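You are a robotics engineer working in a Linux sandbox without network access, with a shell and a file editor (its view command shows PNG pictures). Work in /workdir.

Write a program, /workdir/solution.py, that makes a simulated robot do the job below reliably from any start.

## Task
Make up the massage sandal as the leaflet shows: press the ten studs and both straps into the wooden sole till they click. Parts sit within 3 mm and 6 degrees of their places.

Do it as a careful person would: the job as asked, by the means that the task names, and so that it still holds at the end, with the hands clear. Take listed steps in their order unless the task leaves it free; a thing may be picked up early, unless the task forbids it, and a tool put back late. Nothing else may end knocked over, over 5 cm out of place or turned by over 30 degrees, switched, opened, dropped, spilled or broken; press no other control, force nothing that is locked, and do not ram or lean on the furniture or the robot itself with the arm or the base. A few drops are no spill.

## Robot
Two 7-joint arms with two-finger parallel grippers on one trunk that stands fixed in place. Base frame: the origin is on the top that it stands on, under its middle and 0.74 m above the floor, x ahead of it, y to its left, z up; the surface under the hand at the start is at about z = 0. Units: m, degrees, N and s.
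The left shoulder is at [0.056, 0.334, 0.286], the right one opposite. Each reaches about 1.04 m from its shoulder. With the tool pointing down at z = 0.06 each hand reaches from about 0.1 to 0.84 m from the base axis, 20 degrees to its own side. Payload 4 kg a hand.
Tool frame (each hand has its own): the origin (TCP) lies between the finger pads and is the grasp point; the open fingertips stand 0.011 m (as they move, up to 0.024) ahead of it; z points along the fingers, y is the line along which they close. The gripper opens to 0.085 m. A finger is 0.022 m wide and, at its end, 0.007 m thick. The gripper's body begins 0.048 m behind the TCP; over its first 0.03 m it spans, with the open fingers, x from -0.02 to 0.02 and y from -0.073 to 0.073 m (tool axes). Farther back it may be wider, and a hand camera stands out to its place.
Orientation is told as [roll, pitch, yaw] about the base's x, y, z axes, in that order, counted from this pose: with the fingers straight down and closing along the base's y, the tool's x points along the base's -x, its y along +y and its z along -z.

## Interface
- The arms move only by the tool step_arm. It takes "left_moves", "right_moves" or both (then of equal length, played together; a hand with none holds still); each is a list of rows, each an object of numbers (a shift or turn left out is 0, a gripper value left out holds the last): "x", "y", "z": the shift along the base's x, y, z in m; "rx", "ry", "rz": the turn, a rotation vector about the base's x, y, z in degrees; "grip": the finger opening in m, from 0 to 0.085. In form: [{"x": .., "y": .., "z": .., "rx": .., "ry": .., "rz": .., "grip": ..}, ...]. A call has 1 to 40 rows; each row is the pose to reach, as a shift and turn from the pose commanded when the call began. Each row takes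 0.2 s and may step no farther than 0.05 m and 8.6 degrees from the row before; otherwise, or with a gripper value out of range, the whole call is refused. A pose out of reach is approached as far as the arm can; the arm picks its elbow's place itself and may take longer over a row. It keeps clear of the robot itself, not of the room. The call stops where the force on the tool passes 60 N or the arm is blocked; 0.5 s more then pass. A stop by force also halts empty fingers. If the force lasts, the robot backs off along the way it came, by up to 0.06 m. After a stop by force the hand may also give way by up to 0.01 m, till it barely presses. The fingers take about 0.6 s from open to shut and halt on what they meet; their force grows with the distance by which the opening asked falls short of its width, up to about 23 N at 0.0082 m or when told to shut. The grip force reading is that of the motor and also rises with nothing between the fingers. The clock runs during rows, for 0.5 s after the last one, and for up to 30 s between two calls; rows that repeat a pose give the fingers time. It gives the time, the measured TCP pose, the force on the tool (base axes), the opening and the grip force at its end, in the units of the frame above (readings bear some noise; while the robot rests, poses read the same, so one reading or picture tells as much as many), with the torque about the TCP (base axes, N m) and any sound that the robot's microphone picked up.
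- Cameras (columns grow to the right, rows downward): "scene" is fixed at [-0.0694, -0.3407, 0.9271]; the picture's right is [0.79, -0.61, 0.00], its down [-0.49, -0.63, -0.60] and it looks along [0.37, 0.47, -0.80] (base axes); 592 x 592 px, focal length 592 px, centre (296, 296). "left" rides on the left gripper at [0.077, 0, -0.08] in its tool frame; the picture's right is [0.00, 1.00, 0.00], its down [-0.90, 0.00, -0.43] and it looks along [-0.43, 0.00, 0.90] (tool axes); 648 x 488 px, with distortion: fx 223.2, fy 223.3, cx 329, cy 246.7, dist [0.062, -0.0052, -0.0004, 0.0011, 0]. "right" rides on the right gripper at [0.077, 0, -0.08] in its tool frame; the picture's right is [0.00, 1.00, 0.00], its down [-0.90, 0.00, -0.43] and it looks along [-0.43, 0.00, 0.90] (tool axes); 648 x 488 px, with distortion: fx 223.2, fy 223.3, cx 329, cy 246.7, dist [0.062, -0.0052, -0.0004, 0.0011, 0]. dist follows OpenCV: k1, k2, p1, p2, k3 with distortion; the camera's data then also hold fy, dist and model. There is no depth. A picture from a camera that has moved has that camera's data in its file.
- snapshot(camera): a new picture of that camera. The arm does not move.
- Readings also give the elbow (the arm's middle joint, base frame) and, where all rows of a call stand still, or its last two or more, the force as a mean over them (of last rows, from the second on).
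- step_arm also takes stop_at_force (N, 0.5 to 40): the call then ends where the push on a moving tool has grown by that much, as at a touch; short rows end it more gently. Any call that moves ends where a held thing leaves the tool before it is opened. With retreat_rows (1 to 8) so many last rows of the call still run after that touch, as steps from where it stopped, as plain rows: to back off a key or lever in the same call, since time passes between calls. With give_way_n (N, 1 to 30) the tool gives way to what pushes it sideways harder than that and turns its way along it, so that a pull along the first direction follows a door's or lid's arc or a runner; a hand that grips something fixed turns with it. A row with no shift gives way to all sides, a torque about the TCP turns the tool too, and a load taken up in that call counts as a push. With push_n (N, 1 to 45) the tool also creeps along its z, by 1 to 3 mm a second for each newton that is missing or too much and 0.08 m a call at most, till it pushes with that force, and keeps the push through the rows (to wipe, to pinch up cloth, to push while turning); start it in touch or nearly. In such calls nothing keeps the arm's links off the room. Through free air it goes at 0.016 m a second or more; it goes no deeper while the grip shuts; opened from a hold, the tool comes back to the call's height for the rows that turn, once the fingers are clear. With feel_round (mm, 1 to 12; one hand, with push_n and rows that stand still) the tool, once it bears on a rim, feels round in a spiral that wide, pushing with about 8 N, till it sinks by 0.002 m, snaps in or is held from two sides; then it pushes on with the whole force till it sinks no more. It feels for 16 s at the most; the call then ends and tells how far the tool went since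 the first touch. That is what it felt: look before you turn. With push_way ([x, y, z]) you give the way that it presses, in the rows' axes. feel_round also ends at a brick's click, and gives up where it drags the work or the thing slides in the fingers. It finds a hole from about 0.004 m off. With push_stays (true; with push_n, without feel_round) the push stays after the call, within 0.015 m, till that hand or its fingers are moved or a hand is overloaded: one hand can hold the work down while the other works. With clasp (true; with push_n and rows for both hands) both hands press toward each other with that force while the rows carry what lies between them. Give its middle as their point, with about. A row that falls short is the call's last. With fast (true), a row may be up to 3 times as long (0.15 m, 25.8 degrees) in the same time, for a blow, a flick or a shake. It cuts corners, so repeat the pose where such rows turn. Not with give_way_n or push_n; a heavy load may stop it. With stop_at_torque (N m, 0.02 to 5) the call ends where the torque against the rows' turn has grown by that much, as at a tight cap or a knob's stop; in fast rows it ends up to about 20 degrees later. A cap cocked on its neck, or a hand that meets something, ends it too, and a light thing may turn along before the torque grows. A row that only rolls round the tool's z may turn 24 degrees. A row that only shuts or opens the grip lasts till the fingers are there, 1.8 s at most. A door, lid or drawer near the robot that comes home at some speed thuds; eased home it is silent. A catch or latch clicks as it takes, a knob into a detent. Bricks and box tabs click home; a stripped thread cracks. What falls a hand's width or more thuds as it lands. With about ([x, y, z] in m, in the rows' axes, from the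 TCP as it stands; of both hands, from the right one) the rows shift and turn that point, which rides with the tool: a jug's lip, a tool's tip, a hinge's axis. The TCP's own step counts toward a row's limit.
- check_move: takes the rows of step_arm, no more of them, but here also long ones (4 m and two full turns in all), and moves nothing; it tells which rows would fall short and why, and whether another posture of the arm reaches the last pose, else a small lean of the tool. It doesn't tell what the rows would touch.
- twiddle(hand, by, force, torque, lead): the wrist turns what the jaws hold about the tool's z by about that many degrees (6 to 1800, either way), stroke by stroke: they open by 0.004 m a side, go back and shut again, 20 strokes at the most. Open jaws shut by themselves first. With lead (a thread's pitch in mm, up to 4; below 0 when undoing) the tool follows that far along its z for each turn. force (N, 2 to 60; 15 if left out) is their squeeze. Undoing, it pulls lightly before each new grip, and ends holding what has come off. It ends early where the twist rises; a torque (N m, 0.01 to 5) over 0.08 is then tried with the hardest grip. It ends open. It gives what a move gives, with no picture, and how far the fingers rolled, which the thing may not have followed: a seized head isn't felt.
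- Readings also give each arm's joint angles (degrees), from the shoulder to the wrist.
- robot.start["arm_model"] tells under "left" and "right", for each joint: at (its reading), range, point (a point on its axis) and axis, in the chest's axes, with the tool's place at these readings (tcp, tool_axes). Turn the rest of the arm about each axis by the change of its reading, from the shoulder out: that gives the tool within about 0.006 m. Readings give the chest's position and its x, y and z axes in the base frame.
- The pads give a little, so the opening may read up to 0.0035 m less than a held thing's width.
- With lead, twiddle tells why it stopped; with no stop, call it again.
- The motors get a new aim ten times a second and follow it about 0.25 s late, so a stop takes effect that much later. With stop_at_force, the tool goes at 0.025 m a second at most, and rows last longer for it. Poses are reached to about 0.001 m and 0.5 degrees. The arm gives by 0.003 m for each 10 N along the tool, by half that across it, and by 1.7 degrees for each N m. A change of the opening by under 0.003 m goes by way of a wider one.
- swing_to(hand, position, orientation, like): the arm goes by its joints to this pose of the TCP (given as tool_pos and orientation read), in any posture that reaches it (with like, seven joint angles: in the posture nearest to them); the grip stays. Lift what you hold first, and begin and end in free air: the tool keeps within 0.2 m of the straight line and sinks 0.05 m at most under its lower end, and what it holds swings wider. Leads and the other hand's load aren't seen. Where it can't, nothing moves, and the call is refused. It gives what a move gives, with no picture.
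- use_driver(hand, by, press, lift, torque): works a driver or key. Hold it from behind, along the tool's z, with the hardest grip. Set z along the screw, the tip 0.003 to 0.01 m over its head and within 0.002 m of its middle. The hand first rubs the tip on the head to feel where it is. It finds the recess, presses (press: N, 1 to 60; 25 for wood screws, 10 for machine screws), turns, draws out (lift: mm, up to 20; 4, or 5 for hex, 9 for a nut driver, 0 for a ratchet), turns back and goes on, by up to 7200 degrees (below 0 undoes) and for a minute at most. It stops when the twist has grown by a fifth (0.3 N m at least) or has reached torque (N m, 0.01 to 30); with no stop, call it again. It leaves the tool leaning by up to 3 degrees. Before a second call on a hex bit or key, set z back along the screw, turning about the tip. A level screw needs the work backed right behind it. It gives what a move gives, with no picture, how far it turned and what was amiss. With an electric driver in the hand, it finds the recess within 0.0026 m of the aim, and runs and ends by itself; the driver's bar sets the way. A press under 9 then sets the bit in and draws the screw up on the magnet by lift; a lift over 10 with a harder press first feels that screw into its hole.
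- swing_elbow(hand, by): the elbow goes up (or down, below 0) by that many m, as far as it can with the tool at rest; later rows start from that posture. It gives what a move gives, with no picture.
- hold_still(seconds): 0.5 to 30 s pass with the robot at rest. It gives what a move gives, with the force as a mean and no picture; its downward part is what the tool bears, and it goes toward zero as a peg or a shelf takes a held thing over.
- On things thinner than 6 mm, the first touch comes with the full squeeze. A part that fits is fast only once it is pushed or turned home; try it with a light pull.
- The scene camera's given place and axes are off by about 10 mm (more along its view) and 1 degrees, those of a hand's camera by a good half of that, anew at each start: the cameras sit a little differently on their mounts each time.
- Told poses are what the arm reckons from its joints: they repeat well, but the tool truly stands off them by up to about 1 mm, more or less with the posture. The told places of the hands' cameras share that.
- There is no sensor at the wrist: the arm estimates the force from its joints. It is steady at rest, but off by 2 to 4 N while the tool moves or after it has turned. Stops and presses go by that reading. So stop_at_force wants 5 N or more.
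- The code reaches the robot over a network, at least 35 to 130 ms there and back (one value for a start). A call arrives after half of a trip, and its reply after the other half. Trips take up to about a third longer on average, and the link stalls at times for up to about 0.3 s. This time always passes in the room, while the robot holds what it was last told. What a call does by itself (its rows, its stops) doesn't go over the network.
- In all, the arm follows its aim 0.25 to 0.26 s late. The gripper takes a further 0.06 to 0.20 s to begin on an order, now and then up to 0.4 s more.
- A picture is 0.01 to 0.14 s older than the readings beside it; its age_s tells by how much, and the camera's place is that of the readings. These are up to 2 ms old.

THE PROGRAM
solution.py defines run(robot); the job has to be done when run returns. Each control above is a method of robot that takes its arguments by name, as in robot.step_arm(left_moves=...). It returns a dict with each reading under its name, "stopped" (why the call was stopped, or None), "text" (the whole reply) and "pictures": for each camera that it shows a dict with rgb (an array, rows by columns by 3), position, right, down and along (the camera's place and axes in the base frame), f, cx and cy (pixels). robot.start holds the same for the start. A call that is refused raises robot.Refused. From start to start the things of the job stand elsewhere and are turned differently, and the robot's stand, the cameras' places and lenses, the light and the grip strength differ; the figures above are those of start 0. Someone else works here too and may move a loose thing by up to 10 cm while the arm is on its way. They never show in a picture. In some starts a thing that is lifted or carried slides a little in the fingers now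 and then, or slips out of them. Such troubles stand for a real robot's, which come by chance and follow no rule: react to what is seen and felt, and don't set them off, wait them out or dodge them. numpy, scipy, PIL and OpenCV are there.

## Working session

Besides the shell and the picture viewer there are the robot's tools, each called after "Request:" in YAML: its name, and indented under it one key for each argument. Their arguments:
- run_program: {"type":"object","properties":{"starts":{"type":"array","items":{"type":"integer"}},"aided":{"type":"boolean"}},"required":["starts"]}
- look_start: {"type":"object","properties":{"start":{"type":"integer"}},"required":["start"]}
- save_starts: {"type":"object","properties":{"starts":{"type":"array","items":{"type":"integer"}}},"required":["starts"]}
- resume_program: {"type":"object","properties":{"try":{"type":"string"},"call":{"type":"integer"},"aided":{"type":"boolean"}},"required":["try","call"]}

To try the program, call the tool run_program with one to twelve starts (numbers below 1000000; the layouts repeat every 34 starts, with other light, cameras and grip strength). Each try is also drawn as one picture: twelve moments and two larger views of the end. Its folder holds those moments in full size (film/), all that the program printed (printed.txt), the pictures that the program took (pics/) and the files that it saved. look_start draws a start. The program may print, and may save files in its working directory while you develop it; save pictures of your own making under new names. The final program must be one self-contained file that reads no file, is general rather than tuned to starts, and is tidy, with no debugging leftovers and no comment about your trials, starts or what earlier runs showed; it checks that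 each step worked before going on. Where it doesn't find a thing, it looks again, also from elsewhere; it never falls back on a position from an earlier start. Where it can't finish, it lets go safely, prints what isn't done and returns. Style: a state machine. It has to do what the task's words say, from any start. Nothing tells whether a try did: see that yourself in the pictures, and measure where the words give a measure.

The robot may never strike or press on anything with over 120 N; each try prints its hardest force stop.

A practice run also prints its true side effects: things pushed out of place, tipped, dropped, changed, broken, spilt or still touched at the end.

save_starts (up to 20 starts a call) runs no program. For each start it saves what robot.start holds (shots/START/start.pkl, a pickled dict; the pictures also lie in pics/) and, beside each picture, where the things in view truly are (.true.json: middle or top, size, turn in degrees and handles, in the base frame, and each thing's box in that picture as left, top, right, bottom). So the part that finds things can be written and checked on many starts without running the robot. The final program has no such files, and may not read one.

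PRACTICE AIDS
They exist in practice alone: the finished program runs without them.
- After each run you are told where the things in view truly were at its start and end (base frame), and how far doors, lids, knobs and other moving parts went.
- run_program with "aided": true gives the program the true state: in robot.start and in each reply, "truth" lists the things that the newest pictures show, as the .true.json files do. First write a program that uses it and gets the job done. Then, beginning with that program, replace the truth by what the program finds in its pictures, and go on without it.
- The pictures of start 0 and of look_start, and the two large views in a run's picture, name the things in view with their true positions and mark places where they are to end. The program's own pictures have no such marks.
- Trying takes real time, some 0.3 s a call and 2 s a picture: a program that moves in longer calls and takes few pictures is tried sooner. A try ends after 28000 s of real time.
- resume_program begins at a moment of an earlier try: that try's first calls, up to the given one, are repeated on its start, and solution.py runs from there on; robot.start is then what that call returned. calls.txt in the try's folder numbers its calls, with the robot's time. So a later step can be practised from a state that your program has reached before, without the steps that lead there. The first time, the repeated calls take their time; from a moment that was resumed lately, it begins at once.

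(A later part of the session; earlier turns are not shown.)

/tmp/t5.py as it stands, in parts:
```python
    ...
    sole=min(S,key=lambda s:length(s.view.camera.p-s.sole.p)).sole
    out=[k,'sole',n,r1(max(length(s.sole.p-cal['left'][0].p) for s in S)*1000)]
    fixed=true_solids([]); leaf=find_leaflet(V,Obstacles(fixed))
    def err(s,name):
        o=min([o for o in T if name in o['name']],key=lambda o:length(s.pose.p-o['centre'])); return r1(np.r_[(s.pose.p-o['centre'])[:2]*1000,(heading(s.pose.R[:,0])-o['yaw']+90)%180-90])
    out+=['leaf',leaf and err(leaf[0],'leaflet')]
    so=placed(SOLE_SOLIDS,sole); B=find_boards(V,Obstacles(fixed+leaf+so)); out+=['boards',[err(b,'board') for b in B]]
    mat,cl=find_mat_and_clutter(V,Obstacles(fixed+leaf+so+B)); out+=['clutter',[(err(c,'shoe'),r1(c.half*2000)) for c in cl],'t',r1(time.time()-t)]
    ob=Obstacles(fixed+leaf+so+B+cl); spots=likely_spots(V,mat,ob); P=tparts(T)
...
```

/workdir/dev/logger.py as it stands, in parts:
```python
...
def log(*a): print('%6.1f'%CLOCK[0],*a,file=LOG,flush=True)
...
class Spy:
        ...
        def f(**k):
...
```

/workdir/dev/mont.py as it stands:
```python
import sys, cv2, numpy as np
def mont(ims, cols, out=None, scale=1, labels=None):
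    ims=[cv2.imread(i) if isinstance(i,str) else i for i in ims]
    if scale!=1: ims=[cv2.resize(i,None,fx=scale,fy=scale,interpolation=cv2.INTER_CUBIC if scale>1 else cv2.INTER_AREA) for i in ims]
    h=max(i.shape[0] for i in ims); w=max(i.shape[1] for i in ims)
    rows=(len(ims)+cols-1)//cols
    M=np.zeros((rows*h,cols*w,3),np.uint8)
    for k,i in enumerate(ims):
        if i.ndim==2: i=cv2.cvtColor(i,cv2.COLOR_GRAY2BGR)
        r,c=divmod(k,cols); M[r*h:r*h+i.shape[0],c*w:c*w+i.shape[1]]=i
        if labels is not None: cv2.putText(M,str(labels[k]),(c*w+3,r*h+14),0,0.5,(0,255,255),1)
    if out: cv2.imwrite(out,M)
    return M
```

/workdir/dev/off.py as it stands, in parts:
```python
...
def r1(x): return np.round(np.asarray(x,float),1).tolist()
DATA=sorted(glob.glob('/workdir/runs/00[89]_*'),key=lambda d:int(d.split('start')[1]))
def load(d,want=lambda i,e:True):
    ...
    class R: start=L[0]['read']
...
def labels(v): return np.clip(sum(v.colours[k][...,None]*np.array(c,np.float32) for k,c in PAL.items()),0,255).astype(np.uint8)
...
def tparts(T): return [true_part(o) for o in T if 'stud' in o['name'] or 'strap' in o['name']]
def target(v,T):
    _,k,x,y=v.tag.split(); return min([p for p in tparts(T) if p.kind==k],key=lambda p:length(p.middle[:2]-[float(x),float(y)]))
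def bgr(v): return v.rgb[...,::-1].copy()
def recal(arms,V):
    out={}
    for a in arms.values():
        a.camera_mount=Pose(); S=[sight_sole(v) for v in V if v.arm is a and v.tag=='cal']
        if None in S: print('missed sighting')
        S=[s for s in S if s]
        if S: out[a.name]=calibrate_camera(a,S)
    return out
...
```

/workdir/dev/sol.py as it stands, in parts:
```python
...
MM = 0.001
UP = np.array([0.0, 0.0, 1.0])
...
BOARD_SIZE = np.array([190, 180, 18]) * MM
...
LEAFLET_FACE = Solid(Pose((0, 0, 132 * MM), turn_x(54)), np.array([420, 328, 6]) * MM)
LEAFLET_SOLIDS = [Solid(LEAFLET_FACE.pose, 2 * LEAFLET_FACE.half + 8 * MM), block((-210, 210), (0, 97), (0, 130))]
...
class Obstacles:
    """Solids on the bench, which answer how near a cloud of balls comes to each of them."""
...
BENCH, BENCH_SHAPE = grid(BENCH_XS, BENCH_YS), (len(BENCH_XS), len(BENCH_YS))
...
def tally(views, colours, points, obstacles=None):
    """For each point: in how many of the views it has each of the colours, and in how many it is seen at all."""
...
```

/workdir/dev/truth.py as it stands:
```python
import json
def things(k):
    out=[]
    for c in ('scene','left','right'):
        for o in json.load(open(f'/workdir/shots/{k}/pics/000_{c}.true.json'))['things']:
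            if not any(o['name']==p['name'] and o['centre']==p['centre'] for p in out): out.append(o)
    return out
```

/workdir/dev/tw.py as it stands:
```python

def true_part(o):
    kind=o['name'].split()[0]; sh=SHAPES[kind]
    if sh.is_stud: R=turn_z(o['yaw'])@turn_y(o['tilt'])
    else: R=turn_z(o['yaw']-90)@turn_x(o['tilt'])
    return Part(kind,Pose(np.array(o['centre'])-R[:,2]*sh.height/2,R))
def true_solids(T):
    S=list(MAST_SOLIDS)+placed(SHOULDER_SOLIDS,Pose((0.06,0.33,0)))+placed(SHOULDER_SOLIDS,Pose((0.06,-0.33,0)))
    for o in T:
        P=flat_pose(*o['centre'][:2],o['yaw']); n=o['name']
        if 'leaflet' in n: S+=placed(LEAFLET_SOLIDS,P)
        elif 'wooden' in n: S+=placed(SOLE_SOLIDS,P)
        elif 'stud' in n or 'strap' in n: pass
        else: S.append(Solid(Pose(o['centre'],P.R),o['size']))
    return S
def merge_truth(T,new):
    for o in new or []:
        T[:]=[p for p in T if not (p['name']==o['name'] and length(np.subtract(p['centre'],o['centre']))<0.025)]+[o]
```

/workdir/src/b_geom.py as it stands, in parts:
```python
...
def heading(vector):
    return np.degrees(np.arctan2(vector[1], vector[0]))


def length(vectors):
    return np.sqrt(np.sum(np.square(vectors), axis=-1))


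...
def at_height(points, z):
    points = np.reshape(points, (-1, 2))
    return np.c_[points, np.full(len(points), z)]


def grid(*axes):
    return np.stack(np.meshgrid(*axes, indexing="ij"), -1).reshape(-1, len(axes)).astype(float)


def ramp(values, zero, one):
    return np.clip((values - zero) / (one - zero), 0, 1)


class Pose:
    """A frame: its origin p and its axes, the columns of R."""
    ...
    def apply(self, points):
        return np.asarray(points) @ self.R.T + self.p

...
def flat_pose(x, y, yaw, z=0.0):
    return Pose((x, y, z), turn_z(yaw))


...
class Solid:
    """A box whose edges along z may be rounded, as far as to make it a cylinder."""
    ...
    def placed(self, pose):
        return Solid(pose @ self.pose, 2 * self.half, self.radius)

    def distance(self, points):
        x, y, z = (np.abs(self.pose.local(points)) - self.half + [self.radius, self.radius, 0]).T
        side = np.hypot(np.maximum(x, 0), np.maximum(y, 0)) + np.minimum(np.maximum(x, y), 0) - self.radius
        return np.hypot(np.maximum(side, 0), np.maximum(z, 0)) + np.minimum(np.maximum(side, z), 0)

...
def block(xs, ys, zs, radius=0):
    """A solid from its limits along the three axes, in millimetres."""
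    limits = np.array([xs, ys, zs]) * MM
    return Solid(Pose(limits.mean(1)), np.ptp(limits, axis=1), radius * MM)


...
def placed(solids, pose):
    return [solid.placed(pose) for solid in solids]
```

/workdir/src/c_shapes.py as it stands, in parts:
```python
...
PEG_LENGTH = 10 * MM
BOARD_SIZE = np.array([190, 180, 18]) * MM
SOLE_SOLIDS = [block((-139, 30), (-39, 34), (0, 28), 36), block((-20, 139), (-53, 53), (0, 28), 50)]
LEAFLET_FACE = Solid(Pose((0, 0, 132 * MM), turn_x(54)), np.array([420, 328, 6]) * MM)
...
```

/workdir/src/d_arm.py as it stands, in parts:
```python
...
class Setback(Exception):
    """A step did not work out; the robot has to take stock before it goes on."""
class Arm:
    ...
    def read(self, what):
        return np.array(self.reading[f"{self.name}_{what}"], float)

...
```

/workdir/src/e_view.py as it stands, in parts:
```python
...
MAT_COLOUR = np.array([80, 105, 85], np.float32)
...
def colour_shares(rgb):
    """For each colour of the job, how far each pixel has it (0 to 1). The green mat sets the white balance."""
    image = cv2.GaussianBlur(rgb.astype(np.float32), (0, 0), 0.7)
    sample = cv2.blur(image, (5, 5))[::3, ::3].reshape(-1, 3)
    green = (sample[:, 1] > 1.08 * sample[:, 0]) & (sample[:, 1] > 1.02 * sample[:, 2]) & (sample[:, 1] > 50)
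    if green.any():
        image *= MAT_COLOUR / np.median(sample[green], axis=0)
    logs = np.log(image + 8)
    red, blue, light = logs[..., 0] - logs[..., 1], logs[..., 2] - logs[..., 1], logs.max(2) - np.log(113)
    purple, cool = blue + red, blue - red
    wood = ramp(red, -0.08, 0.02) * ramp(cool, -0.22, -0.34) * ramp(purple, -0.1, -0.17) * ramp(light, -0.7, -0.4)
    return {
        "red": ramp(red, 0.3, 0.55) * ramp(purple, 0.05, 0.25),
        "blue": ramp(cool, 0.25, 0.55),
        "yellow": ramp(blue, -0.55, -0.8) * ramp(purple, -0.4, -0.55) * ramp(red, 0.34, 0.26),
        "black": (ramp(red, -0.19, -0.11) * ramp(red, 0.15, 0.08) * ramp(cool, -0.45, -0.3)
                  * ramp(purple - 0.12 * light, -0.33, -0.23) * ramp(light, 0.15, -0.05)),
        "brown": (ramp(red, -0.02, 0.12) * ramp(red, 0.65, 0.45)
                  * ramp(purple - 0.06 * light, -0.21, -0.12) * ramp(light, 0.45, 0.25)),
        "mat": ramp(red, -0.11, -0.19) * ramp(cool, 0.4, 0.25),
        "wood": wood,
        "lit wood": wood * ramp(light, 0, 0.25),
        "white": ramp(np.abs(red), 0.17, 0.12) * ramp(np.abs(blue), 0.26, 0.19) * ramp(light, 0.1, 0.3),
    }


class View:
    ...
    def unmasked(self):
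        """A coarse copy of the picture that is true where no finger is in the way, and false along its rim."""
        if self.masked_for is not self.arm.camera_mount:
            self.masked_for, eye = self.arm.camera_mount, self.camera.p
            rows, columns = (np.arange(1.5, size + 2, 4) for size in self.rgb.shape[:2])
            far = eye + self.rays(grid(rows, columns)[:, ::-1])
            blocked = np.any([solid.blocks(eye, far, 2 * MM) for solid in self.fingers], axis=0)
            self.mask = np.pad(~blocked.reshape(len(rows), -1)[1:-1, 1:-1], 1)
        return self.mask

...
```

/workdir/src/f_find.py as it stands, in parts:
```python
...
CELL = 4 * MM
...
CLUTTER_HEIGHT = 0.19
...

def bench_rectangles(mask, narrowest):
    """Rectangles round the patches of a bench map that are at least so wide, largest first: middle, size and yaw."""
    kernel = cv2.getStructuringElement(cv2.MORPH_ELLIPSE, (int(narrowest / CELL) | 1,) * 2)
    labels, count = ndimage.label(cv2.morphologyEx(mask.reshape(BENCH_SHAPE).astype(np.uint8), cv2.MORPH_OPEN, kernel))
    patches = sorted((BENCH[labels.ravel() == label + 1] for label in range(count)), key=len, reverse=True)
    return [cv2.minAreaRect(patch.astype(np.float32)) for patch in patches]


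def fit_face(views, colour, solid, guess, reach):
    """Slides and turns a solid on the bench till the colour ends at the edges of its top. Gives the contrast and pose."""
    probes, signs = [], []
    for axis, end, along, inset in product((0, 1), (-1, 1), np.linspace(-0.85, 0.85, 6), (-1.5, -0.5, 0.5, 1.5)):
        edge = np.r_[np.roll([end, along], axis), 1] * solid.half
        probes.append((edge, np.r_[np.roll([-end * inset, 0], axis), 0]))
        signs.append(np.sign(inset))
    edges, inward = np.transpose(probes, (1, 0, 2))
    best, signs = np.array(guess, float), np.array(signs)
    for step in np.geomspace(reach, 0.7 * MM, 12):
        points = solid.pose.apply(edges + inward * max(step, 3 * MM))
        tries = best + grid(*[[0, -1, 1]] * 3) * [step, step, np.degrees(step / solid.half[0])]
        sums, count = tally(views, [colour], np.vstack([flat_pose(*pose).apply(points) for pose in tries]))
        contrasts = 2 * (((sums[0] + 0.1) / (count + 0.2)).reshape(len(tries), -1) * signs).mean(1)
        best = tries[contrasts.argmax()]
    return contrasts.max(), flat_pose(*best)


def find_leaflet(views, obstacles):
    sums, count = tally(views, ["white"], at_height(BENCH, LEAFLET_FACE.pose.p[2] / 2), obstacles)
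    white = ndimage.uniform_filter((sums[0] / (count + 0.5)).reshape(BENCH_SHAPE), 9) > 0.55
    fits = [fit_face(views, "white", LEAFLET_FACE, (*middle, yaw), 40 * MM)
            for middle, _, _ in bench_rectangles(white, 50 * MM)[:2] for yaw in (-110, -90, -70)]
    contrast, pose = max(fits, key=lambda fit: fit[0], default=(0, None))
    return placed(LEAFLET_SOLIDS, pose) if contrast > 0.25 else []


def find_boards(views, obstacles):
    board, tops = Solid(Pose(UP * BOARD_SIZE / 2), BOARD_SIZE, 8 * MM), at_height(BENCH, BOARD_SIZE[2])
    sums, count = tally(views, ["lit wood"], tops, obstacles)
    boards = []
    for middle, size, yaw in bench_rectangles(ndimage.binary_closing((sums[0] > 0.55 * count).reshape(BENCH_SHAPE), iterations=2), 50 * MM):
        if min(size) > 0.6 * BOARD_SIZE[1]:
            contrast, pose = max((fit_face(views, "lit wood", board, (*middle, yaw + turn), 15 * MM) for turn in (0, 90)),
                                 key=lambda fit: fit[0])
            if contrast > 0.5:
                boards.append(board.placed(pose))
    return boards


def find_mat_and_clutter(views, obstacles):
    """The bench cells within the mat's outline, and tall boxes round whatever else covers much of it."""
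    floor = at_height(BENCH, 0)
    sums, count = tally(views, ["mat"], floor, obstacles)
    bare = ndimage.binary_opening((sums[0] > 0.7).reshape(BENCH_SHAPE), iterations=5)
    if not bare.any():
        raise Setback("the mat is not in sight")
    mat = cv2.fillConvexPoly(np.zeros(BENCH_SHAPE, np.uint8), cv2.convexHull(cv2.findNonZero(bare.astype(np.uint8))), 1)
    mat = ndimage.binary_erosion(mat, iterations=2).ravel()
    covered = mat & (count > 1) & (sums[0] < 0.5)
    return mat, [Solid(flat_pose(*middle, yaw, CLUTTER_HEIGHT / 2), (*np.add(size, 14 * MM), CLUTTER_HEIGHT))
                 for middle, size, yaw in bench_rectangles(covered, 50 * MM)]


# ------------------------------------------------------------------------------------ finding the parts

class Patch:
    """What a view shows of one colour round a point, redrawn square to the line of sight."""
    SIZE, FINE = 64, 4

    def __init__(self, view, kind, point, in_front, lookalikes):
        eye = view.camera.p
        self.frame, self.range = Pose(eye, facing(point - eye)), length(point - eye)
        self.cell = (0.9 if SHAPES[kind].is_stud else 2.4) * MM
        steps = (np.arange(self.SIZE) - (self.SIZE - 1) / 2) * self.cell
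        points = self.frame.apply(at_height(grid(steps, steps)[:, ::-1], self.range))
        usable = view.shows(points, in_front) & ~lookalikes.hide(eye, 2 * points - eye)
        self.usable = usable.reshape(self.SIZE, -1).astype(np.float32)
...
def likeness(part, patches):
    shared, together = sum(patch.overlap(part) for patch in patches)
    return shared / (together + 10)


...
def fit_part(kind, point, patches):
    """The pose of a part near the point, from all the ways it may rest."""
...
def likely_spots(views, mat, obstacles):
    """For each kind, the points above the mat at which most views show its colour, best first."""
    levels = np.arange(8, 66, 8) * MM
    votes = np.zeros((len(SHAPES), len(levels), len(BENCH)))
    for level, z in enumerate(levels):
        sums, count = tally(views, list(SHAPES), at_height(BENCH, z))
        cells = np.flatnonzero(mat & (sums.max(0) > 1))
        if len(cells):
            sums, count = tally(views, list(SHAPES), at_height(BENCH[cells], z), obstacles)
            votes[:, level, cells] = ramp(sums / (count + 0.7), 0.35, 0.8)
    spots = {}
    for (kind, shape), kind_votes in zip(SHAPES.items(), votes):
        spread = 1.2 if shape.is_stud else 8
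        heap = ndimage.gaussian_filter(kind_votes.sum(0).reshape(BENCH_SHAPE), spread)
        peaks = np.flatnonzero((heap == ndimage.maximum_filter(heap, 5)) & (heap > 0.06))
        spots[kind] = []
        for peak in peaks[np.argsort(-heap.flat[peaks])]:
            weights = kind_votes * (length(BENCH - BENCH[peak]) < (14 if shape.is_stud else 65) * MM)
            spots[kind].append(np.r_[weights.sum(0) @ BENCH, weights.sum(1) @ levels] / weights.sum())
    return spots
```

```bash
cd /workdir && cat > /tmp/t6.py <<'E'
exec(open('/workdir/dev/off.py').read())
ims=[]
for d in [x for x in DATA if x.endswith(('t16',))]:
    arms,V,T=load(d,lambda i,e:e['tag'] in('survey','cal')); cal=recal(arms,V); V=[v for v in V if v.tag=='survey']
    fixed=Obstacles(true_solids([]))
    for i in (3,5,9): ims+=[cv2.resize(x,None,fx=0.8,fy=0.8) for x in (bgr(V[i]),labels(V[i]))]
    s,c=tally(V,['white'],at_height(BENCH,0.066),fixed); a=(s[0]/(c+.5)*255).reshape(BENCH_SHAPE).astype(np.uint8)
    s,c=tally(V,['mat'],at_height(BENCH,0),fixed); b=np.dstack([(s[0]/(c+.01)*255).reshape(BENCH_SHAPE)]*2+[(c*30).reshape(BENCH_SHAPE)]).astype(np.uint8)
    ims.insert(2,cv2.resize(a,None,fx=1.45,fy=1.45)); ims.insert(5,cv2.resize(b,None,fx=1.45,fy=1.45))
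mont(ims,3,'/workdir/v/a.png')
E
python /tmp/t6.py
```

```text
(no output)
```

View /workdir/v/a.png

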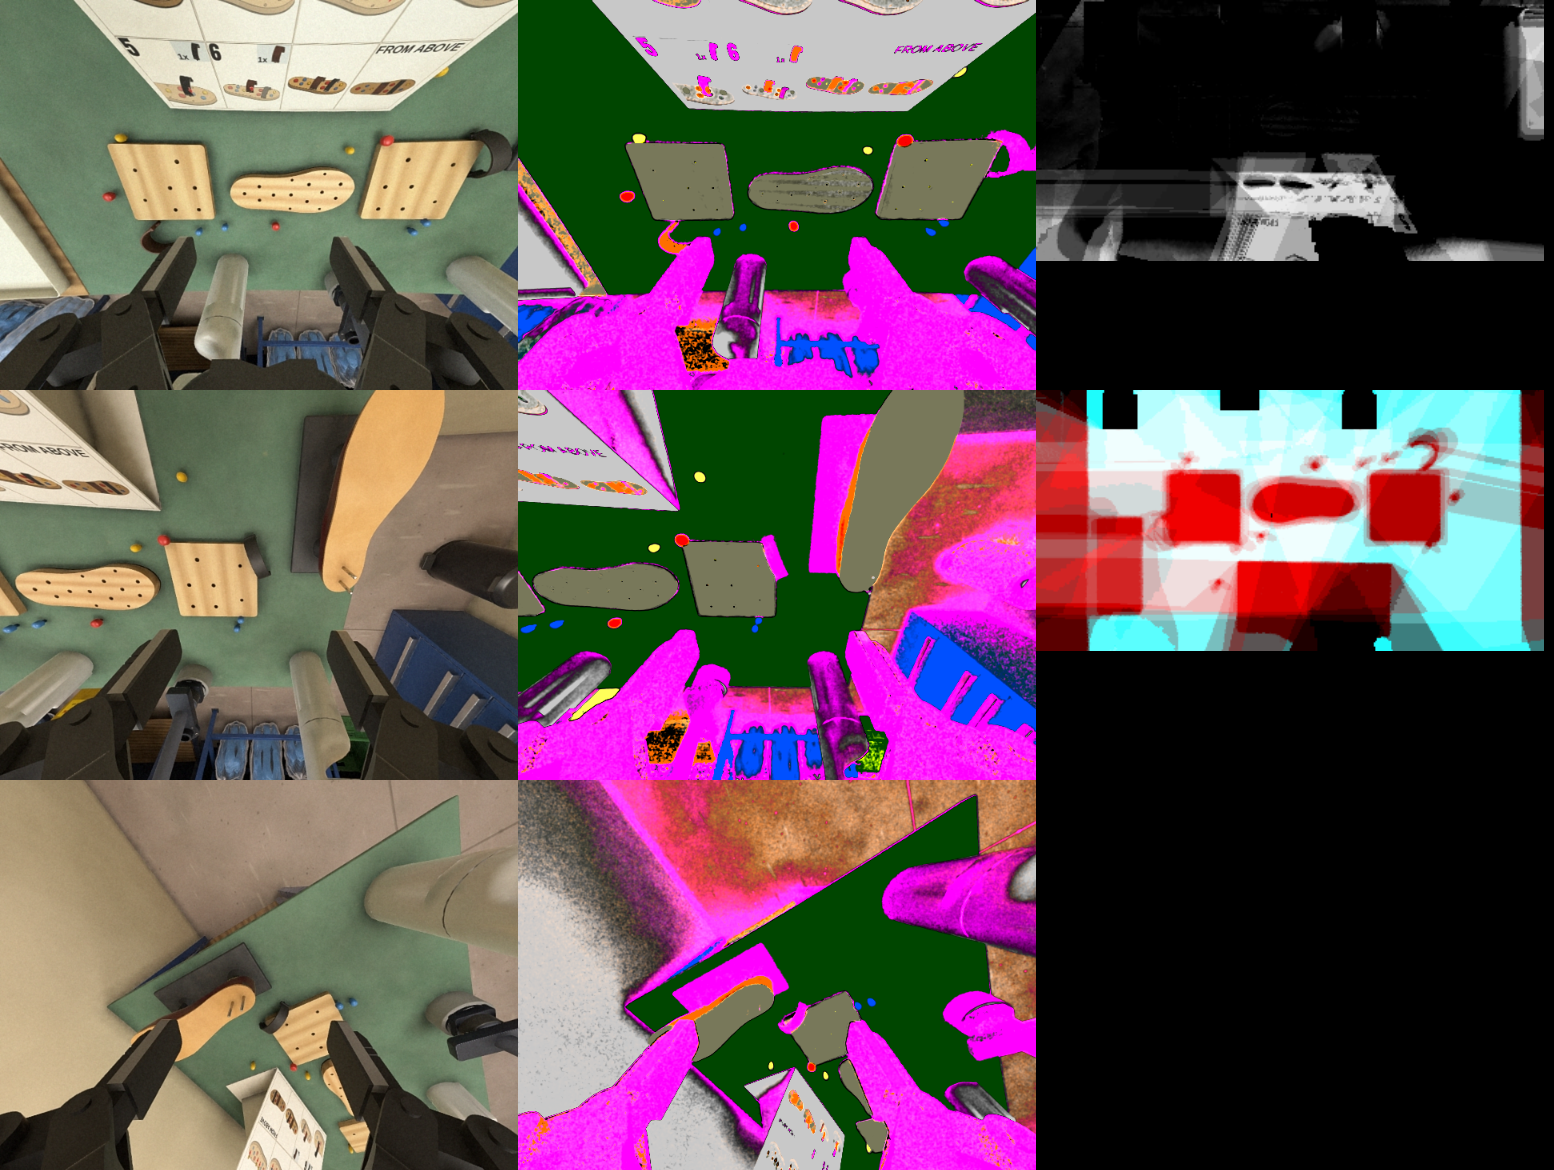

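```bash
cd /workdir && python - <<'E'
s=open('src/e_view.py').read()
s=s.replace("(np.arange(1.5, size + 2, 4) for size","(np.arange(0, size, 4) + 1.5 for size")
open('src/e_view.py','w').write(s)
s=open('src/f_find.py').read()
a=s.index('def find_leaflet'); b=s.index('# ------------------------------------------------------------------------------------ finding the parts')
s=s[:a]+'''def find_boards(views, obstacles):
    board = Solid(Pose(UP * BOARD_SIZE / 2), BOARD_SIZE, 8 * MM)
    sums, count = tally(views, ["lit wood"], at_height(BENCH, BOARD_SIZE[2]), obstacles)
    wooden = ndimage.binary_closing((sums[0] > 0.55 * count).reshape(BENCH_SHAPE), iterations=2)
    boards = []
    for middle, size, yaw in bench_rectangles(wooden, 50 * MM):
        if min(size) > 0.6 * BOARD_SIZE[1]:
            contrast, pose = max((fit_face(views, "lit wood", board, (*middle, yaw + turn), 15 * MM) for turn in (0, 90)),
                                 key=lambda fit: fit[0])
            if contrast > 0.5:
                boards.append(board.placed(pose))
    return boards


def find_footprints(views, obstacles):
    """The bench cells within the mat's outline, and rectangles round the large patches of it that no view shows bare."""
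    sums, count = tally(views, ["mat"], at_height(BENCH, 0), obstacles)
    bare = ndimage.binary_opening((sums[0] > 0.7).reshape(BENCH_SHAPE), iterations=5).astype(np.uint8)
    if not bare.any():
        raise Setback("the mat is not in sight")
    mat = ndimage.binary_erosion(cv2.fillConvexPoly(bare, cv2.convexHull(cv2.findNonZero(bare)), 1), iterations=2).ravel()
    return mat, bench_rectangles(mat & (count > 1) & (sums[0] < 0.5), 50 * MM)


def find_leaflet(views, footprints):
    """The leaflet's solids, if a white face rises from an edge of one of the footprints."""
    fits, depth = [], np.ptp(LEAFLET_FACE.corners[:, 1])
    for (middle, size, yaw), quarter in product(footprints, range(4)):
        if abs(size[quarter % 2] - 2 * LEAFLET_FACE.half[0]) < 0.1:
            guess = flat_pose(*middle, yaw + 90 * quarter).apply([0, (depth - size[1 - quarter % 2]) / 2, 0])
            fits.append(fit_face(views, "white", LEAFLET_FACE, (*guess[:2], yaw + 90 * quarter), 12 * MM))
    contrast, pose = max(fits, key=lambda fit: fit[0], default=(0, None))
    return placed(LEAFLET_SOLIDS, pose) if contrast > 0.35 else []


def clutter_solid(footprint):
    middle, size, yaw = footprint
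    return Solid(flat_pose(*middle, yaw, CLUTTER_HEIGHT / 2), (*np.add(size, 10 * MM), CLUTTER_HEIGHT))


'''+s[b:]
open('src/f_find.py','w').write(s)
s=open('/tmp/t5.py').read()
s=s.replace("; leaf=find_leaflet(V,Obstacles(fixed))","").replace("    out+=['leaf',leaf and err(leaf[0],'leaflet')]\n","")
s=s.replace("Obstacles(fixed+leaf+so)); out+=['boards',[err(b,'board') for b in B]]","Obstacles(fixed+so)); out+=['boards',len(B),np.abs([err(b,'board') for b in B]).max()]; leaf=find_leaflet(V,find_footprints(V,Obstacles(fixed+so+B))[1]); out+=['leaf',leaf and err(leaf[0],'leaflet')]")
s=s.replace("mat,cl=find_mat_and_clutter(V,Obstacles(fixed+leaf+so+B));","mat,cl=find_footprints(V,Obstacles(fixed+leaf+so+B)); cl=[clutter_solid(c) for c in cl];").replace("'sole',n,","")
open('/tmp/t5.py','w').write(s)
E
cat > dev/par.sh <<'E'
#!/bin/bash
export OMP_NUM_THREADS=1 OPENBLAS_NUM_THREADS=1; f=$1; shift; python $f 0 "$@" > /tmp/o0 2>&1 & python $f 1 "$@" >/tmp/o1 2>&1; wait; cat /tmp/o0 /tmp/o1
E
chmod +x dev/par.sh; dev/par.sh /tmp/t5.py
```

```text
0 1.2 boards 2 2.2 leaf [] clutter [([126.0, 484.0, 0.0], [434.0, 218.0, 190.0]), ([4.0, -4.0, -90.0], [270.0, 130.0, 190.0])] t 2.4 
    {'red': [5, 5, 4], 'blue': [5, 5, 3, 5], 'yellow': [2, 1, 2], 'black': [102, 296, 432, 348, 627, 961, 820], 'brown': [7, 850]} 3.9
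3 3.0 boards 2 1.3 leaf [] clutter [([102.3, 516.6, -3.6], [431.7, 220.5, 190.0]), ([4.0, -4.0, 0.0], [130.0, 266.0, 190.0])] t 3.1 
    {'red': [7, 5, 6], 'blue': [6, 6, 5, 4], 'yellow': [2, 2, 5], 'black': [169, 13, 262, 280, 384, 204, 395, 845, 529, 199, 404], 'brown': [5, 654]} 4.6
5 1.7 boards 2 0.8 leaf [] clutter [([88.0, 514.0, -90.0], [150.0, 434.0, 190.0]), ([4.0, -2.0, -90.0], [270.0, 130.0, 190.0])] t 2.3 
    {'red': [4, 4, 4], 'blue': [6, 5, 6, 4], 'yellow': [2, 1, 1], 'black': [7, 133, 344, 578, 420, 404], 'brown': [6, 800]} 3.5
11 3.1 boards 2 1.4 leaf [] clutter [([111.2, 427.4, -88.2], [244.3, 428.5, 190.0]), ([3.9, -4.2, -1.8], [129.1, 267.9, 190.0])] t 2.6 
    {'red': [5, 5, 5], 'blue': [6, 5, 5, 4], 'yellow': [3, 3, 2], 'black': [386, 13, 248, 399, 133, 784, 414, 409], 'brown': [3]} 4.1
16 2.6 boards 2 0.8 leaf [] clutter [([104.0, 536.0, -90.0], [222.0, 430.0, 190.0]), ([6.0, -2.0, -90.0], [274.0, 130.0, 190.0])] t 2.5 
    {'red': [3, 6, 5], 'blue': [5, 4, 4, 6, 291], 'yellow': [2, 2, 1], 'black': [31, 265, 374, 301, 327, 733, 827, 599, 219], 'brown': [12, 913]} 4.0
29 2.4 boards 2 1.6 leaf [] clutter [([113.2, 552.5, -4.0], [432.8, 209.3, 190.0]), ([4.0, -4.0, -90.0], [270.0, 126.0, 190.0])] t 2.5 
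    {'red': [5, 6, 3], 'blue': [5, 4, 3, 5, 508], 'yellow': [2, 2, 2], 'black': [117, 11, 266, 324, 817, 246, 378, 570], 'brown': [8, 948]} 3.9
1 1.5 boards 2 0.8 leaf [] clutter [([120.0, 582.0, 0.0], [434.0, 198.0, 190.0]), ([6.0, -2.0, -90.0], [274.0, 130.0, 190.0])] t 2.5 
    {'red': [5, 4, 4], 'blue': [3, 5, 5, 4, 476], 'yellow': [1, 2, 1], 'black': [177, 12, 253, 300, 384, 264, 833, 522, 773, 301], 'brown': [6, 1023]} 3.9
4 3.3 boards 2 1.7 leaf [] clutter [([134.3, 464.5, -84.5], [223.6, 431.2, 190.0]), ([4.0, -3.8, -1.5], [128.0, 267.7, 190.0])] t 3.1 
    {'red': [8, 5, 4], 'blue': [6, 6, 6, 6], 'yellow': [1, 2, 2], 'black': [330, 12, 219, 563, 239, 539, 519, 958], 'brown': [7]} 4.9
10 3.5 boards 2 2.2 leaf [] clutter [([127.3, 425.4, -3.9], [425.8, 233.7, 190.0]), ([2.0, -2.0, -90.0], [262.0, 126.0, 190.0])] t 3.1 
    {'red': [8, 4, 4], 'blue': [7, 6, 4, 4], 'yellow': [6, 4, 5], 'black': [251, 12, 211, 265, 993, 591], 'brown': [6, 712]} 4.7
15 2.1 boards 2 0.5 leaf [] clutter [([89.3, 560.9, -87.5], [156.0, 433.9, 190.0]), ([6.0, -2.0, -90.0], [274.0, 130.0, 190.0])] t 3.1 
    {'red': [5, 4, 5], 'blue': [4, 4, 4, 6, 261], 'yellow': [2, 5, 1], 'black': [10, 435, 117, 462, 363, 744, 277, 425], 'brown': [6, 892]} 4.7
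17 5.6 boards 2 1.2 leaf [] clutter [([126.0, 468.0, -90.0], [202.0, 438.0, 190.0]), ([6.0, -2.0, -90.0], [274.0, 130.0, 190.0])] t 3.0 
    {'red': [7, 7, 5], 'blue': [2, 4, 5, 4, 448], 'yellow': [3, 2, 4], 'black': [55, 194, 354, 242, 590], 'brown': [3, 709]} 4.7
30 3.0 boards 2 2.1 leaf [] clutter [([92.0, 480.0, 0.0], [438.0, 182.0, 190.0]), ([6.0, -2.0, 0.0], [130.0, 266.0, 190.0])] t 2.2 
    {'red': [4, 5, 1], 'blue': [5, 4, 4, 4, 495], 'yellow': [2, 2, 2], 'black': [10, 243, 243, 210, 179, 488, 899], 'brown': [5]} 3.4
```

```bash
cd /workdir && python - <<'E'
s=open('src/e_view.py').read()
s=s.replace("ramp(purple - 0.12 * light, -0.33, -0.23)","ramp(purple - 0.14 * light, -0.25, -0.17)")
open('src/e_view.py','w').write(s)
s=open('src/f_find.py').read()
a=s.index('def find_leaflet'); b=s.index('def clutter_solid')
s=s[:a]+'''def find_leaflet(views, footprints):
    """The leaflet's solids, if a white face of its width rises from the near edge of one of the footprints."""
    width, _, _ = half = LEAFLET_FACE.half
    face = LEAFLET_FACE.pose.apply(grid(np.linspace(-0.9, 0.9, 12), np.linspace(-0.95, 0, 8), [1]) * half)
    for (middle, size, yaw), quarter in product(footprints, range(4)):
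        frame, (across, deep) = flat_pose(*middle, yaw + 90 * quarter), np.roll(size, quarter)
        pose = frame @ Pose((0, LEAFLET_FACE.corners[:, 1].max() - deep / 2 - CELL / 2, 0))
        if abs(across - 2 * width) < 40 * MM and pose.R[:, 1] @ pose.p > 0:
            sums, count = tally(views, ["white"], pose.apply(face))
            if sums.sum() > 0.3 * count.sum():
                return placed(LEAFLET_SOLIDS, pose)
    return []


'''+s[b:]
a=s.index('def fit_face'); b=s.index('def find_footprints')
s=s[:a]+'''def fit_board(views, guess):
    """Slides and turns a board till the wood ends at the edges of its top. Gives the contrast there and the pose."""
    probes = list(product((0, 1), (-1, 1), np.linspace(-0.85, 0.85, 6), (-1.5, -0.5, 0.5, 1.5)))
    edges = np.array([np.roll([end, along], axis) for axis, end, along, _ in probes]) * BOARD.half[:2]
    inward = np.array([np.roll([-end * inset, 0], axis) for axis, end, _, inset in probes])
    signs, best = np.sign([inset for *_, inset in probes]), np.array(guess, float)
    for step in np.geomspace(15, 0.7, 12) * MM:
        points = at_height(edges + inward * max(step, 3 * MM), BOARD_TOP)
        tries = best + grid(*[[0, -1, 1]] * 3) * [step, step, np.degrees(step / BOARD.half[0])]
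        sums, count = tally(views, ["lit wood"], np.vstack([flat_pose(*pose).apply(points) for pose in tries]))
        contrasts = 2 * (((sums[0] + 0.1) / (count + 0.2)).reshape(len(tries), -1) * signs).mean(1)
        best = tries[contrasts.argmax()]
    return contrasts.max(), flat_pose(*best)


def find_boards(views, obstacles):
    sums, count = tally(views, ["lit wood"], at_height(BENCH, BOARD_TOP), obstacles)
    wooden = ndimage.binary_closing((sums[0] > 0.55 * count).reshape(BENCH_SHAPE), iterations=2)
    boards = []
    for middle, size, yaw in bench_rectangles(wooden, 50 * MM):
        if min(size) > 1.2 * BOARD.half[1]:
            contrast, pose = max((fit_board(views, (*middle, yaw + turn)) for turn in (0, 90)), key=lambda fit: fit[0])
            if contrast > 0.5:
                boards.append(BOARD.placed(pose))
    return boards


'''+s[b:]
s=s.replace("    width, _, _ = half = LEAFLET_FACE.half\n","").replace("[1]) * half)","[1]) * LEAFLET_FACE.half)").replace("across - 2 * width","across - 2 * LEAFLET_FACE.half[0]")
open('src/f_find.py','w').write(s)
s=open('src/c_shapes.py').read()
s=s.replace("BOARD_SIZE = np.array([190, 180, 18]) * MM\n","BOARD_TOP = 18 * MM\nBOARD = block((-95, 95), (-90, 90), (0, 18), 8)\n")
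open('src/c_shapes.py','w').write(s)
E
dev/par.sh /tmp/t5.py | sed 's/clutter.*//; s/.*black/black/'
cat > /tmp/t7.py <<'E'
exec(open('/workdir/dev/off.py').read())
ims=[];lab=[]
for d in DATA[int(sys.argv[1])::2]:
    arms,V,T=load(d,lambda i,e:e['tag']!='survey'); recal(arms,V); k=int(d.split('start')[1])
    for tag in dict.fromkeys(v.tag for v in V if v.tag!='cal'):
        W=[v for v in V if v.tag==tag]; p=target(W[0],T); t=time.time()
        others=[q for q in tparts(T) if length(q.middle-p.middle)>0.005]
        ob=Obstacles(true_solids(T)+[s for q in others for s in q.solids]); la=Obstacles(true_solids([o for o in T if 'shoe' in o['name'] or 'leaf' in o['name']]))
        g=p.middle+np.random.uniform(-1,1,3)*(0.004 if p.shape.is_stud else 0.01)
        PA=[Patch(v,p.kind,g,ob,la) for v in W]; f=fit_part(p.kind,g,PA); e=(f.middle-p.middle)*1000
        if p.tilt>1 or not p.shape.is_stud or f.tilt>8 or np.abs(e).max()>1.3: print(k,p.kind,'tilt %d/%d'%(round(p.tilt),f.tilt),'err',r1(e),'floor %.1f'%(f.floor*1000),'iou %.2f'%likeness(f,PA),'t %.1f'%(time.time()-t), '' if p.shape.is_stud else r1((heading(f.pose.R[:,0])-heading(p.pose.R[:,0])+90)%180-90))
E
dev/par.sh /tmp/t7.py
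```

```text
0 1.2 boards 2 2.2 leaf [1.8, -1.0, 1.0] 
black': [103, 296, 434, 185, 961], 'brown': [7, 565, 850]} 4.1
3 3.0 boards 2 1.3 leaf [1.0, -0.8, 0.4] 
black': [169, 13, 263, 259, 282, 389, 199], 'brown': [5, 381, 654]} 4.3
5 1.7 boards 2 0.8 leaf [-5.2, -1.0, 2.0] 
black': [8, 132, 345, 421, 422], 'brown': [6, 507, 800]} 3.9
11 3.1 boards 2 1.4 leaf [-0.1, -0.3, 0.8] 
black': [386, 13, 413, 399, 246, 145], 'brown': [3, 513]} 4.5
16 2.6 boards 2 0.8 leaf [2.8, 2.0, 1.0] 
black': [33, 265, 272, 376, 311, 733], 'brown': [12, 566, 913, 502]} 3.7
29 2.4 boards 2 1.6 leaf [0.4, -2.3, 1.0] 
black': [117, 11, 311, 272, 247, 329, 807], 'brown': [7, 459, 948]} 3.6
1 1.5 boards 2 0.8 leaf [-7.2, 2.0, -3.0] 
black': [177, 12, 332, 253, 303, 274, 391], 'brown': [6, 1023]} 4.7
4 3.3 boards 2 1.7 leaf [1.4, 0.5, 0.5] 
black': [330, 11, 219, 243, 571, 435, 521], 'brown': [7, 568]} 4.6
10 3.5 boards 2 2.2 leaf [1.3, 1.5, 0.1] 
black': [263, 13, 211, 270], 'brown': [6, 430, 712]} 4.5
15 2.1 boards 2 0.5 leaf [-0.9, -0.0, -0.5] 
black': [10, 435, 462, 750, 417, 343], 'brown': [6, 892, 574]} 3.6
17 5.6 boards 2 1.2 leaf [3.8, -2.0, 1.0] 
black': [59, 194, 357, 302], 'brown': [3, 322, 709]} 3.5
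30 3.0 boards 2 2.1 leaf [-22.2, 3.0, 9.0] 
black': [10, 243, 243, 215, 165], 'brown': [5, 624]} 3.4
Traceback (most recent call last):
  File "/tmp/t7.py", line 10, in <module>
    PA=[Patch(v,p.kind,g,ob,la) for v in W]; f=fit_part(p.kind,g,PA); e=(f.middle-p.middle)*1000
                                               ~~~~~~~~^^^^^^^^^^^^^
  File "/workdir/dev/sol.py", line 839, in fit_part
    shift = np.linalg.lstsq(across, np.concatenate([patch.offset(part) for patch in patches]), rcond=0.1)[0]
                                                    ~~~~~~~~~~~~^^^^^^
  File "/workdir/dev/sol.py", line 792, in offset
    overlap = cv2.matchTemplate(np.pad(self.seen - 0.5 * self.usable, reach), self.draw(part), cv2.TM_CCORR)
cv2.error: OpenCV(4.12.0) /io/opencv/modules/imgproc/src/templmatch.cpp:1168: error: (-215:Assertion failed) (depth == CV_8U || depth == CV_32F) && type == _templ.type() && _img.dims() <= 2 in function 'matchTemplate'

Traceback (most recent call last):
  File "/tmp/t7.py", line 10, in <module>
    PA=[Patch(v,p.kind,g,ob,la) for v in W]; f=fit_part(p.kind,g,PA); e=(f.middle-p.middle)*1000
                                               ~~~~~~~~^^^^^^^^^^^^^
  File "/workdir/dev/sol.py", line 839, in fit_part
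    shift = np.linalg.lstsq(across, np.concatenate([patch.offset(part) for patch in patches]), rcond=0.1)[0]
                                                    ~~~~~~~~~~~~^^^^^^
  File "/workdir/dev/sol.py", line 792, in offset
    overlap = cv2.matchTemplate(np.pad(self.seen - 0.5 * self.usable, reach), self.draw(part), cv2.TM_CCORR)
cv2.error: OpenCV(4.12.0) /io/opencv/modules/imgproc/src/templmatch.cpp:1168: error: (-215:Assertion failed) (depth == CV_8U || depth == CV_32F) && type == _templ.type() && _img.dims() <= 2 in function 'matchTemplate'
```

```bash
cd /workdir && python - <<'E'
s=open('src/e_view.py').read()
s=s.replace("logs = np.log(image + 8)","logs = np.log((image + 8) / (MAT_COLOUR[1] + 8))").replace("logs.max(2) - np.log(113)","logs.max(2)")
open('src/e_view.py','w').write(s)
s=open('src/f_find.py').read()
a=s.index('def bench_rectangles'); b=s.index('def clutter_solid')
s=s[:a]+'''def bench_map(views, colour, z, obstacles):
    """The tally for one colour over the whole bench at one height."""
    sums, count = tally(views, [colour], at_height(BENCH, z), obstacles)
    return sums.reshape(BENCH_SHAPE), count.reshape(BENCH_SHAPE)


def look_up(chart, points):
    """A bench map's values under the points."""
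    return ndimage.map_coordinates(chart, ((points[:, :2] - BENCH[0]) / CELL).T, order=1, output=float)


def bench_rectangles(mask):
    """Rectangles round the broad patches of a bench map, each as middle, size and yaw."""
    disc = cv2.getStructuringElement(cv2.MORPH_ELLIPSE, (13, 13))
    labels, count = ndimage.label(cv2.morphologyEx(mask.astype(np.uint8), cv2.MORPH_OPEN, disc))
    return [cv2.minAreaRect(BENCH[labels.ravel() == label + 1].astype(np.float32)) for label in range(count)]


def fit_outline(chart, corners, guess):
    """Slides and turns an outline (counter-clockwise corners) till a bench map's patch ends at it.

    Gives the contrast across the outline and its pose."""
    probes = list(product(zip(corners, corners[1:]), np.linspace(0.08, 0.92, 12), (-1.5, -0.5, 0.5, 1.5)))
    edges = np.array([a + along * (b - a) for (a, b), along, _ in probes])
    inward = np.array([inset * (b - a)[::-1] * [-1, 1] / length(b - a) for (a, b), _, inset in probes])
    signs, pose = np.sign([inset for _, _, inset in probes]), guess
    for step in np.geomspace(20, 0.6, 16) * MM:
        points = at_height(edges + inward * max(step, 3 * MM), 0)
        steps = grid(*[[0, -1, 1]] * 3) * [step, step, np.degrees(step / length(corners).max())]
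        tries = [pose @ flat_pose(*change) for change in steps]
        contrasts = [2 * (look_up(chart, trial.apply(points)) * signs).mean() for trial in tries]
        pose = tries[np.argmax(contrasts)]
    return max(contrasts), pose


def find_boards(views, obstacles):
    wood, count = bench_map(views, "lit wood", BOARD_TOP, obstacles)
    share, boards = wood / (count + 0.1), []
    corners = np.array([(-1, -1), (1, -1), (1, 1), (-1, 1), (-1, -1)]) * BOARD.half[:2]
    for middle, size, yaw in bench_rectangles(ndimage.binary_closing(share > 0.55, iterations=2)):
        contrast, pose = max((fit_outline(share, corners, flat_pose(*middle, yaw + turn)) for turn in (0, 90)),
                             key=lambda fit: fit[0])
        if contrast > 0.5 and min(size) > 1.2 * BOARD.half[1]:
            boards.append(BOARD.placed(pose))
    return boards


def map_mat(views, obstacles):
    """Two bench maps: the cells within the mat's outline, and those of them that no view shows bare."""
    green, count = bench_map(views, "mat", 0, obstacles)
    bare = ndimage.binary_opening(green > 0.7, iterations=5).astype(np.uint8)
    if not bare.any():
        raise Setback("the mat is not in sight")
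    mat = ndimage.binary_erosion(cv2.fillConvexPoly(bare, cv2.convexHull(cv2.findNonZero(bare)), 1), iterations=2)
    return mat, mat & (count > 1) & (green < 0.5)


def find_leaflet(views, covered):
    """The leaflet's solids, if a white face of its width rises from the near edge of a covered patch."""
    half_width, half_depth, _ = LEAFLET_FACE.corners.max(0)
    corners = np.array([(-1, 0), (-1, -1), (1, -1), (1, 0)]) * [half_width, half_depth]
    face = LEAFLET_FACE.pose.apply(grid(np.linspace(-0.9, 0.9, 12), np.linspace(-0.95, 0, 8), [1]) * LEAFLET_FACE.half)
    for (middle, size, yaw), quarter in product(bench_rectangles(covered), range(4)):
        across, deep = np.roll(size, quarter)
        guess = flat_pose(*middle, yaw + 90 * quarter) @ Pose((0, half_depth - deep / 2, 0))
        if across > 1.5 * half_width and guess.R[:, 1] @ guess.p > 0:
            contrast, pose = fit_outline(covered.astype(float), corners, guess)
            white, count = tally(views, ["white"], pose.apply(face))
            if contrast > 0.4 and white.sum() > 0.3 * count.sum():
                return placed(LEAFLET_SOLIDS, pose)
    return []


def find_clutter(covered):
    """Tall boxes on whatever else covers much of the mat."""
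    return [Solid(flat_pose(*middle, yaw, CLUTTER_HEIGHT / 2), (*np.add(size, 10 * MM), CLUTTER_HEIGHT))
            for middle, size, yaw in bench_rectangles(covered)]


'''+s[s.index('# ------------------------------------------------------------------------------------ finding the parts'):]
s=s.replace("np.flatnonzero(mat & (","np.flatnonzero(mat.ravel() & (")
s=s.replace("    spots = {}\n","    spots = {}\n    global VOTES; VOTES=votes\n")
open('src/f_find.py','w').write(s)
s=open('/tmp/t5.py').read()
s=s.replace("find_footprints","map_mat").replace("[clutter_solid(c) for c in cl]","find_clutter(cl)")
s+='''    im=np.clip(np.dstack([VOTES[3].sum(0)*80,VOTES[3].sum(0)*80+(ob.distance(at_height(BENCH,0.005))<0)*60,VOTES[4].sum(0)*80+mat.ravel()*40]).reshape(*BENCH_SHAPE,3),0,255).astype(np.uint8); cv2.imwrite(f'/tmp/m{k}.png',im)
'''
open('/tmp/t5.py','w').write(s)
E
dev/par.sh /tmp/t5.py | grep boards | sed 's/clutter.*//'; dev/par.sh /tmp/t7.py; python -c "
import sys; sys.path.insert(0,'dev')
from mont import *
K=[0,16,17,3,11,29]; mont([f'/tmp/m{k}.png' for k in K],3,'v/a.png',1.4,K)"
```

```text
0 1.2 boards 2 1.8 leaf [4.5, 0.5, 0.2] 
3 3.0 boards 2 0.9 leaf [4.0, 0.0, 0.3] 
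5 1.7 boards 2 0.8 leaf [-2.2, -3.5, 1.1] 
11 3.1 boards 2 1.3 leaf [3.0, -0.5, -0.0] 
16 2.6 boards 2 0.6 leaf [5.0, 1.2, 0.1] 
29 2.4 boards 2 1.5 leaf [4.2, -2.5, 0.2] 
1 1.5 boards 2 1.0 leaf [3.3, 0.8, 0.4] 
4 3.3 boards 2 1.8 leaf [3.4, 0.7, 0.7] 
10 3.5 boards 2 2.6 leaf [4.1, 0.9, -0.2] 
15 2.1 boards 2 1.0 leaf [3.3, 1.8, 0.7] 
17 5.6 boards 2 1.2 leaf [5.9, 1.2, 0.3] 
30 3.0 boards 2 1.2 leaf [3.4, 2.3, 0.9] 
0 brown tilt 0/2 err [-0.6, 0.8, 0.7] floor -0.8 iou 0.92 t 0.5 -1.1
0 blue tilt 6/4 err [-0.2, 0.1, 0.9] floor 8.2 iou 0.86 t 0.2 
0 black tilt 90/90 err [1.2, 1.2, 0.8] floor 0.1 iou 0.86 t 0.5 -5.6
0 blue tilt 0/5 err [-0.4, 1.5, 1.0] floor 0.3 iou 0.89 t 0.2 
3 brown tilt 0/1 err [-0.9, -0.6, 1.6] floor 1.3 iou 0.91 t 0.5 -0.8
3 yellow tilt 90/94 err [1.2, 0.8, -0.3] floor -0.7 iou 0.84 t 0.2 
3 black tilt 0/30 err [-9.9, 3.0, -1.5] floor -11.4 iou 0.85 t 0.5 -4.1
5 brown tilt 0/3 err [-0.9, 1.1, 0.2] floor -1.9 iou 0.90 t 0.5 -1.2
5 black tilt 5/2 err [-2.6, -1.3, 0.3] floor 1.9 iou 0.90 t 0.5 0.9
11 brown tilt 0/1 err [-0.9, 0.6, 1.3] floor -0.0 iou 0.93 t 0.9 -0.7
11 red tilt 55/145 err [2.0, 0.4, 3.0] floor -0.9 iou 0.88 t 0.3 
11 black tilt 0/1 err [-0.6, -0.2, -0.4] floor -0.1 iou 0.88 t 0.7 0.8
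16 brown tilt 90/91 err [-0.1, 1.1, -0.6] floor -2.3 iou 0.87 t 0.6 0.9
16 red tilt 8/6 err [-1.2, -0.4, 0.2] floor 7.0 iou 0.89 t 0.2 
16 blue tilt 7/8 err [-0.9, -0.5, -0.3] floor 6.9 iou 0.81 t 0.2 
16 black tilt 0/3 err [-0.6, -1.5, -1.2] floor -3.2 iou 0.90 t 0.5 3.4
29 brown tilt 0/1 err [0.0, -0.9, 1.2] floor 0.1 iou 0.87 t 0.5 -1.0
29 blue tilt 0/3 err [0.8, 0.3, 1.4] floor 0.8 iou 0.89 t 0.2 
29 blue tilt 90/90 err [-0.7, 0.2, -0.5] floor -0.4 iou 0.94 t 0.2 
29 black tilt 8/13 err [-2.9, -0.6, 1.7] floor 4.6 iou 0.85 t 0.6 -1.8
1 brown tilt 0/2 err [-0.4, 0.1, 1.6] floor 0.4 iou 0.90 t 0.7 0.3
1 yellow tilt 0/8 err [-0.2, 0.8, -0.8] floor -1.1 iou 0.82 t 0.2 
1 blue tilt 11/21 err [-1.2, 0.1, -0.4] floor 6.0 iou 0.87 t 0.2 
1 black tilt 0/41 err [11.8, 1.2, -3.5] floor -18.1 iou 0.84 t 0.6 1.5
1 yellow tilt 0/2 err [-0.8, 0.1, -1.5] floor -1.6 iou 0.85 t 0.2 
4 brown tilt 0/1 err [-0.6, 1.0, 1.2] floor 0.8 iou 0.91 t 0.5 -1.2
4 black tilt 0/4 err [-0.6, -0.8, -0.2] floor -3.0 iou 0.91 t 0.6 -2.7
10 brown tilt 0/2 err [0.2, -0.8, 1.7] floor 0.4 iou 0.92 t 0.7 -0.9
10 black tilt 0/2 err [0.5, -0.4, 0.9] floor 0.2 iou 0.86 t 0.7 -1.5
15 brown tilt 0/0 err [-1.1, 0.8, 0.5] floor 0.3 iou 0.93 t 0.8 -0.2
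15 black tilt 0/0 err [0.6, 1.0, -0.2] floor 0.0 iou 0.89 t 0.7 -0.0
15 blue tilt 180/179 err [-0.0, -0.1, -0.4] floor -0.8 iou 0.94 t 0.3 
15 yellow tilt 90/93 err [-2.0, -0.4, -0.3] floor -0.6 iou 0.89 t 0.3 
17 brown tilt 0/0 err [-0.1, 0.1, 1.8] floor 1.7 iou 0.89 t 0.8 1.2
17 blue tilt 0/0 err [-1.9, 0.4, 0.4] floor -0.2 iou 0.84 t 0.3 
17 blue tilt 0/2 err [-1.6, -0.4, 1.1] floor 0.5 iou 0.91 t 0.3 
17 blue tilt 7/5 err [1.6, 0.7, -0.8] floor 6.5 iou 0.85 t 0.2 
17 black tilt 90/87 err [-0.0, 0.1, 0.5] floor -0.6 iou 0.85 t 0.5 -29.9
30 red tilt 180/30 err [-1.8, 0.3, -5.8] floor -5.5 iou 0.86 t 0.2 
30 brown tilt 0/2 err [-0.5, 0.4, 0.3] floor -1.3 iou 0.93 t 0.6 -2.3
30 black tilt 0/3 err [1.2, 2.0, 0.4] floor -0.5 iou 0.86 t 0.5 -0.4
30 red tilt 0/3 err [1.3, 0.4, -0.4] floor -0.6 iou 0.93 t 0.2 
```

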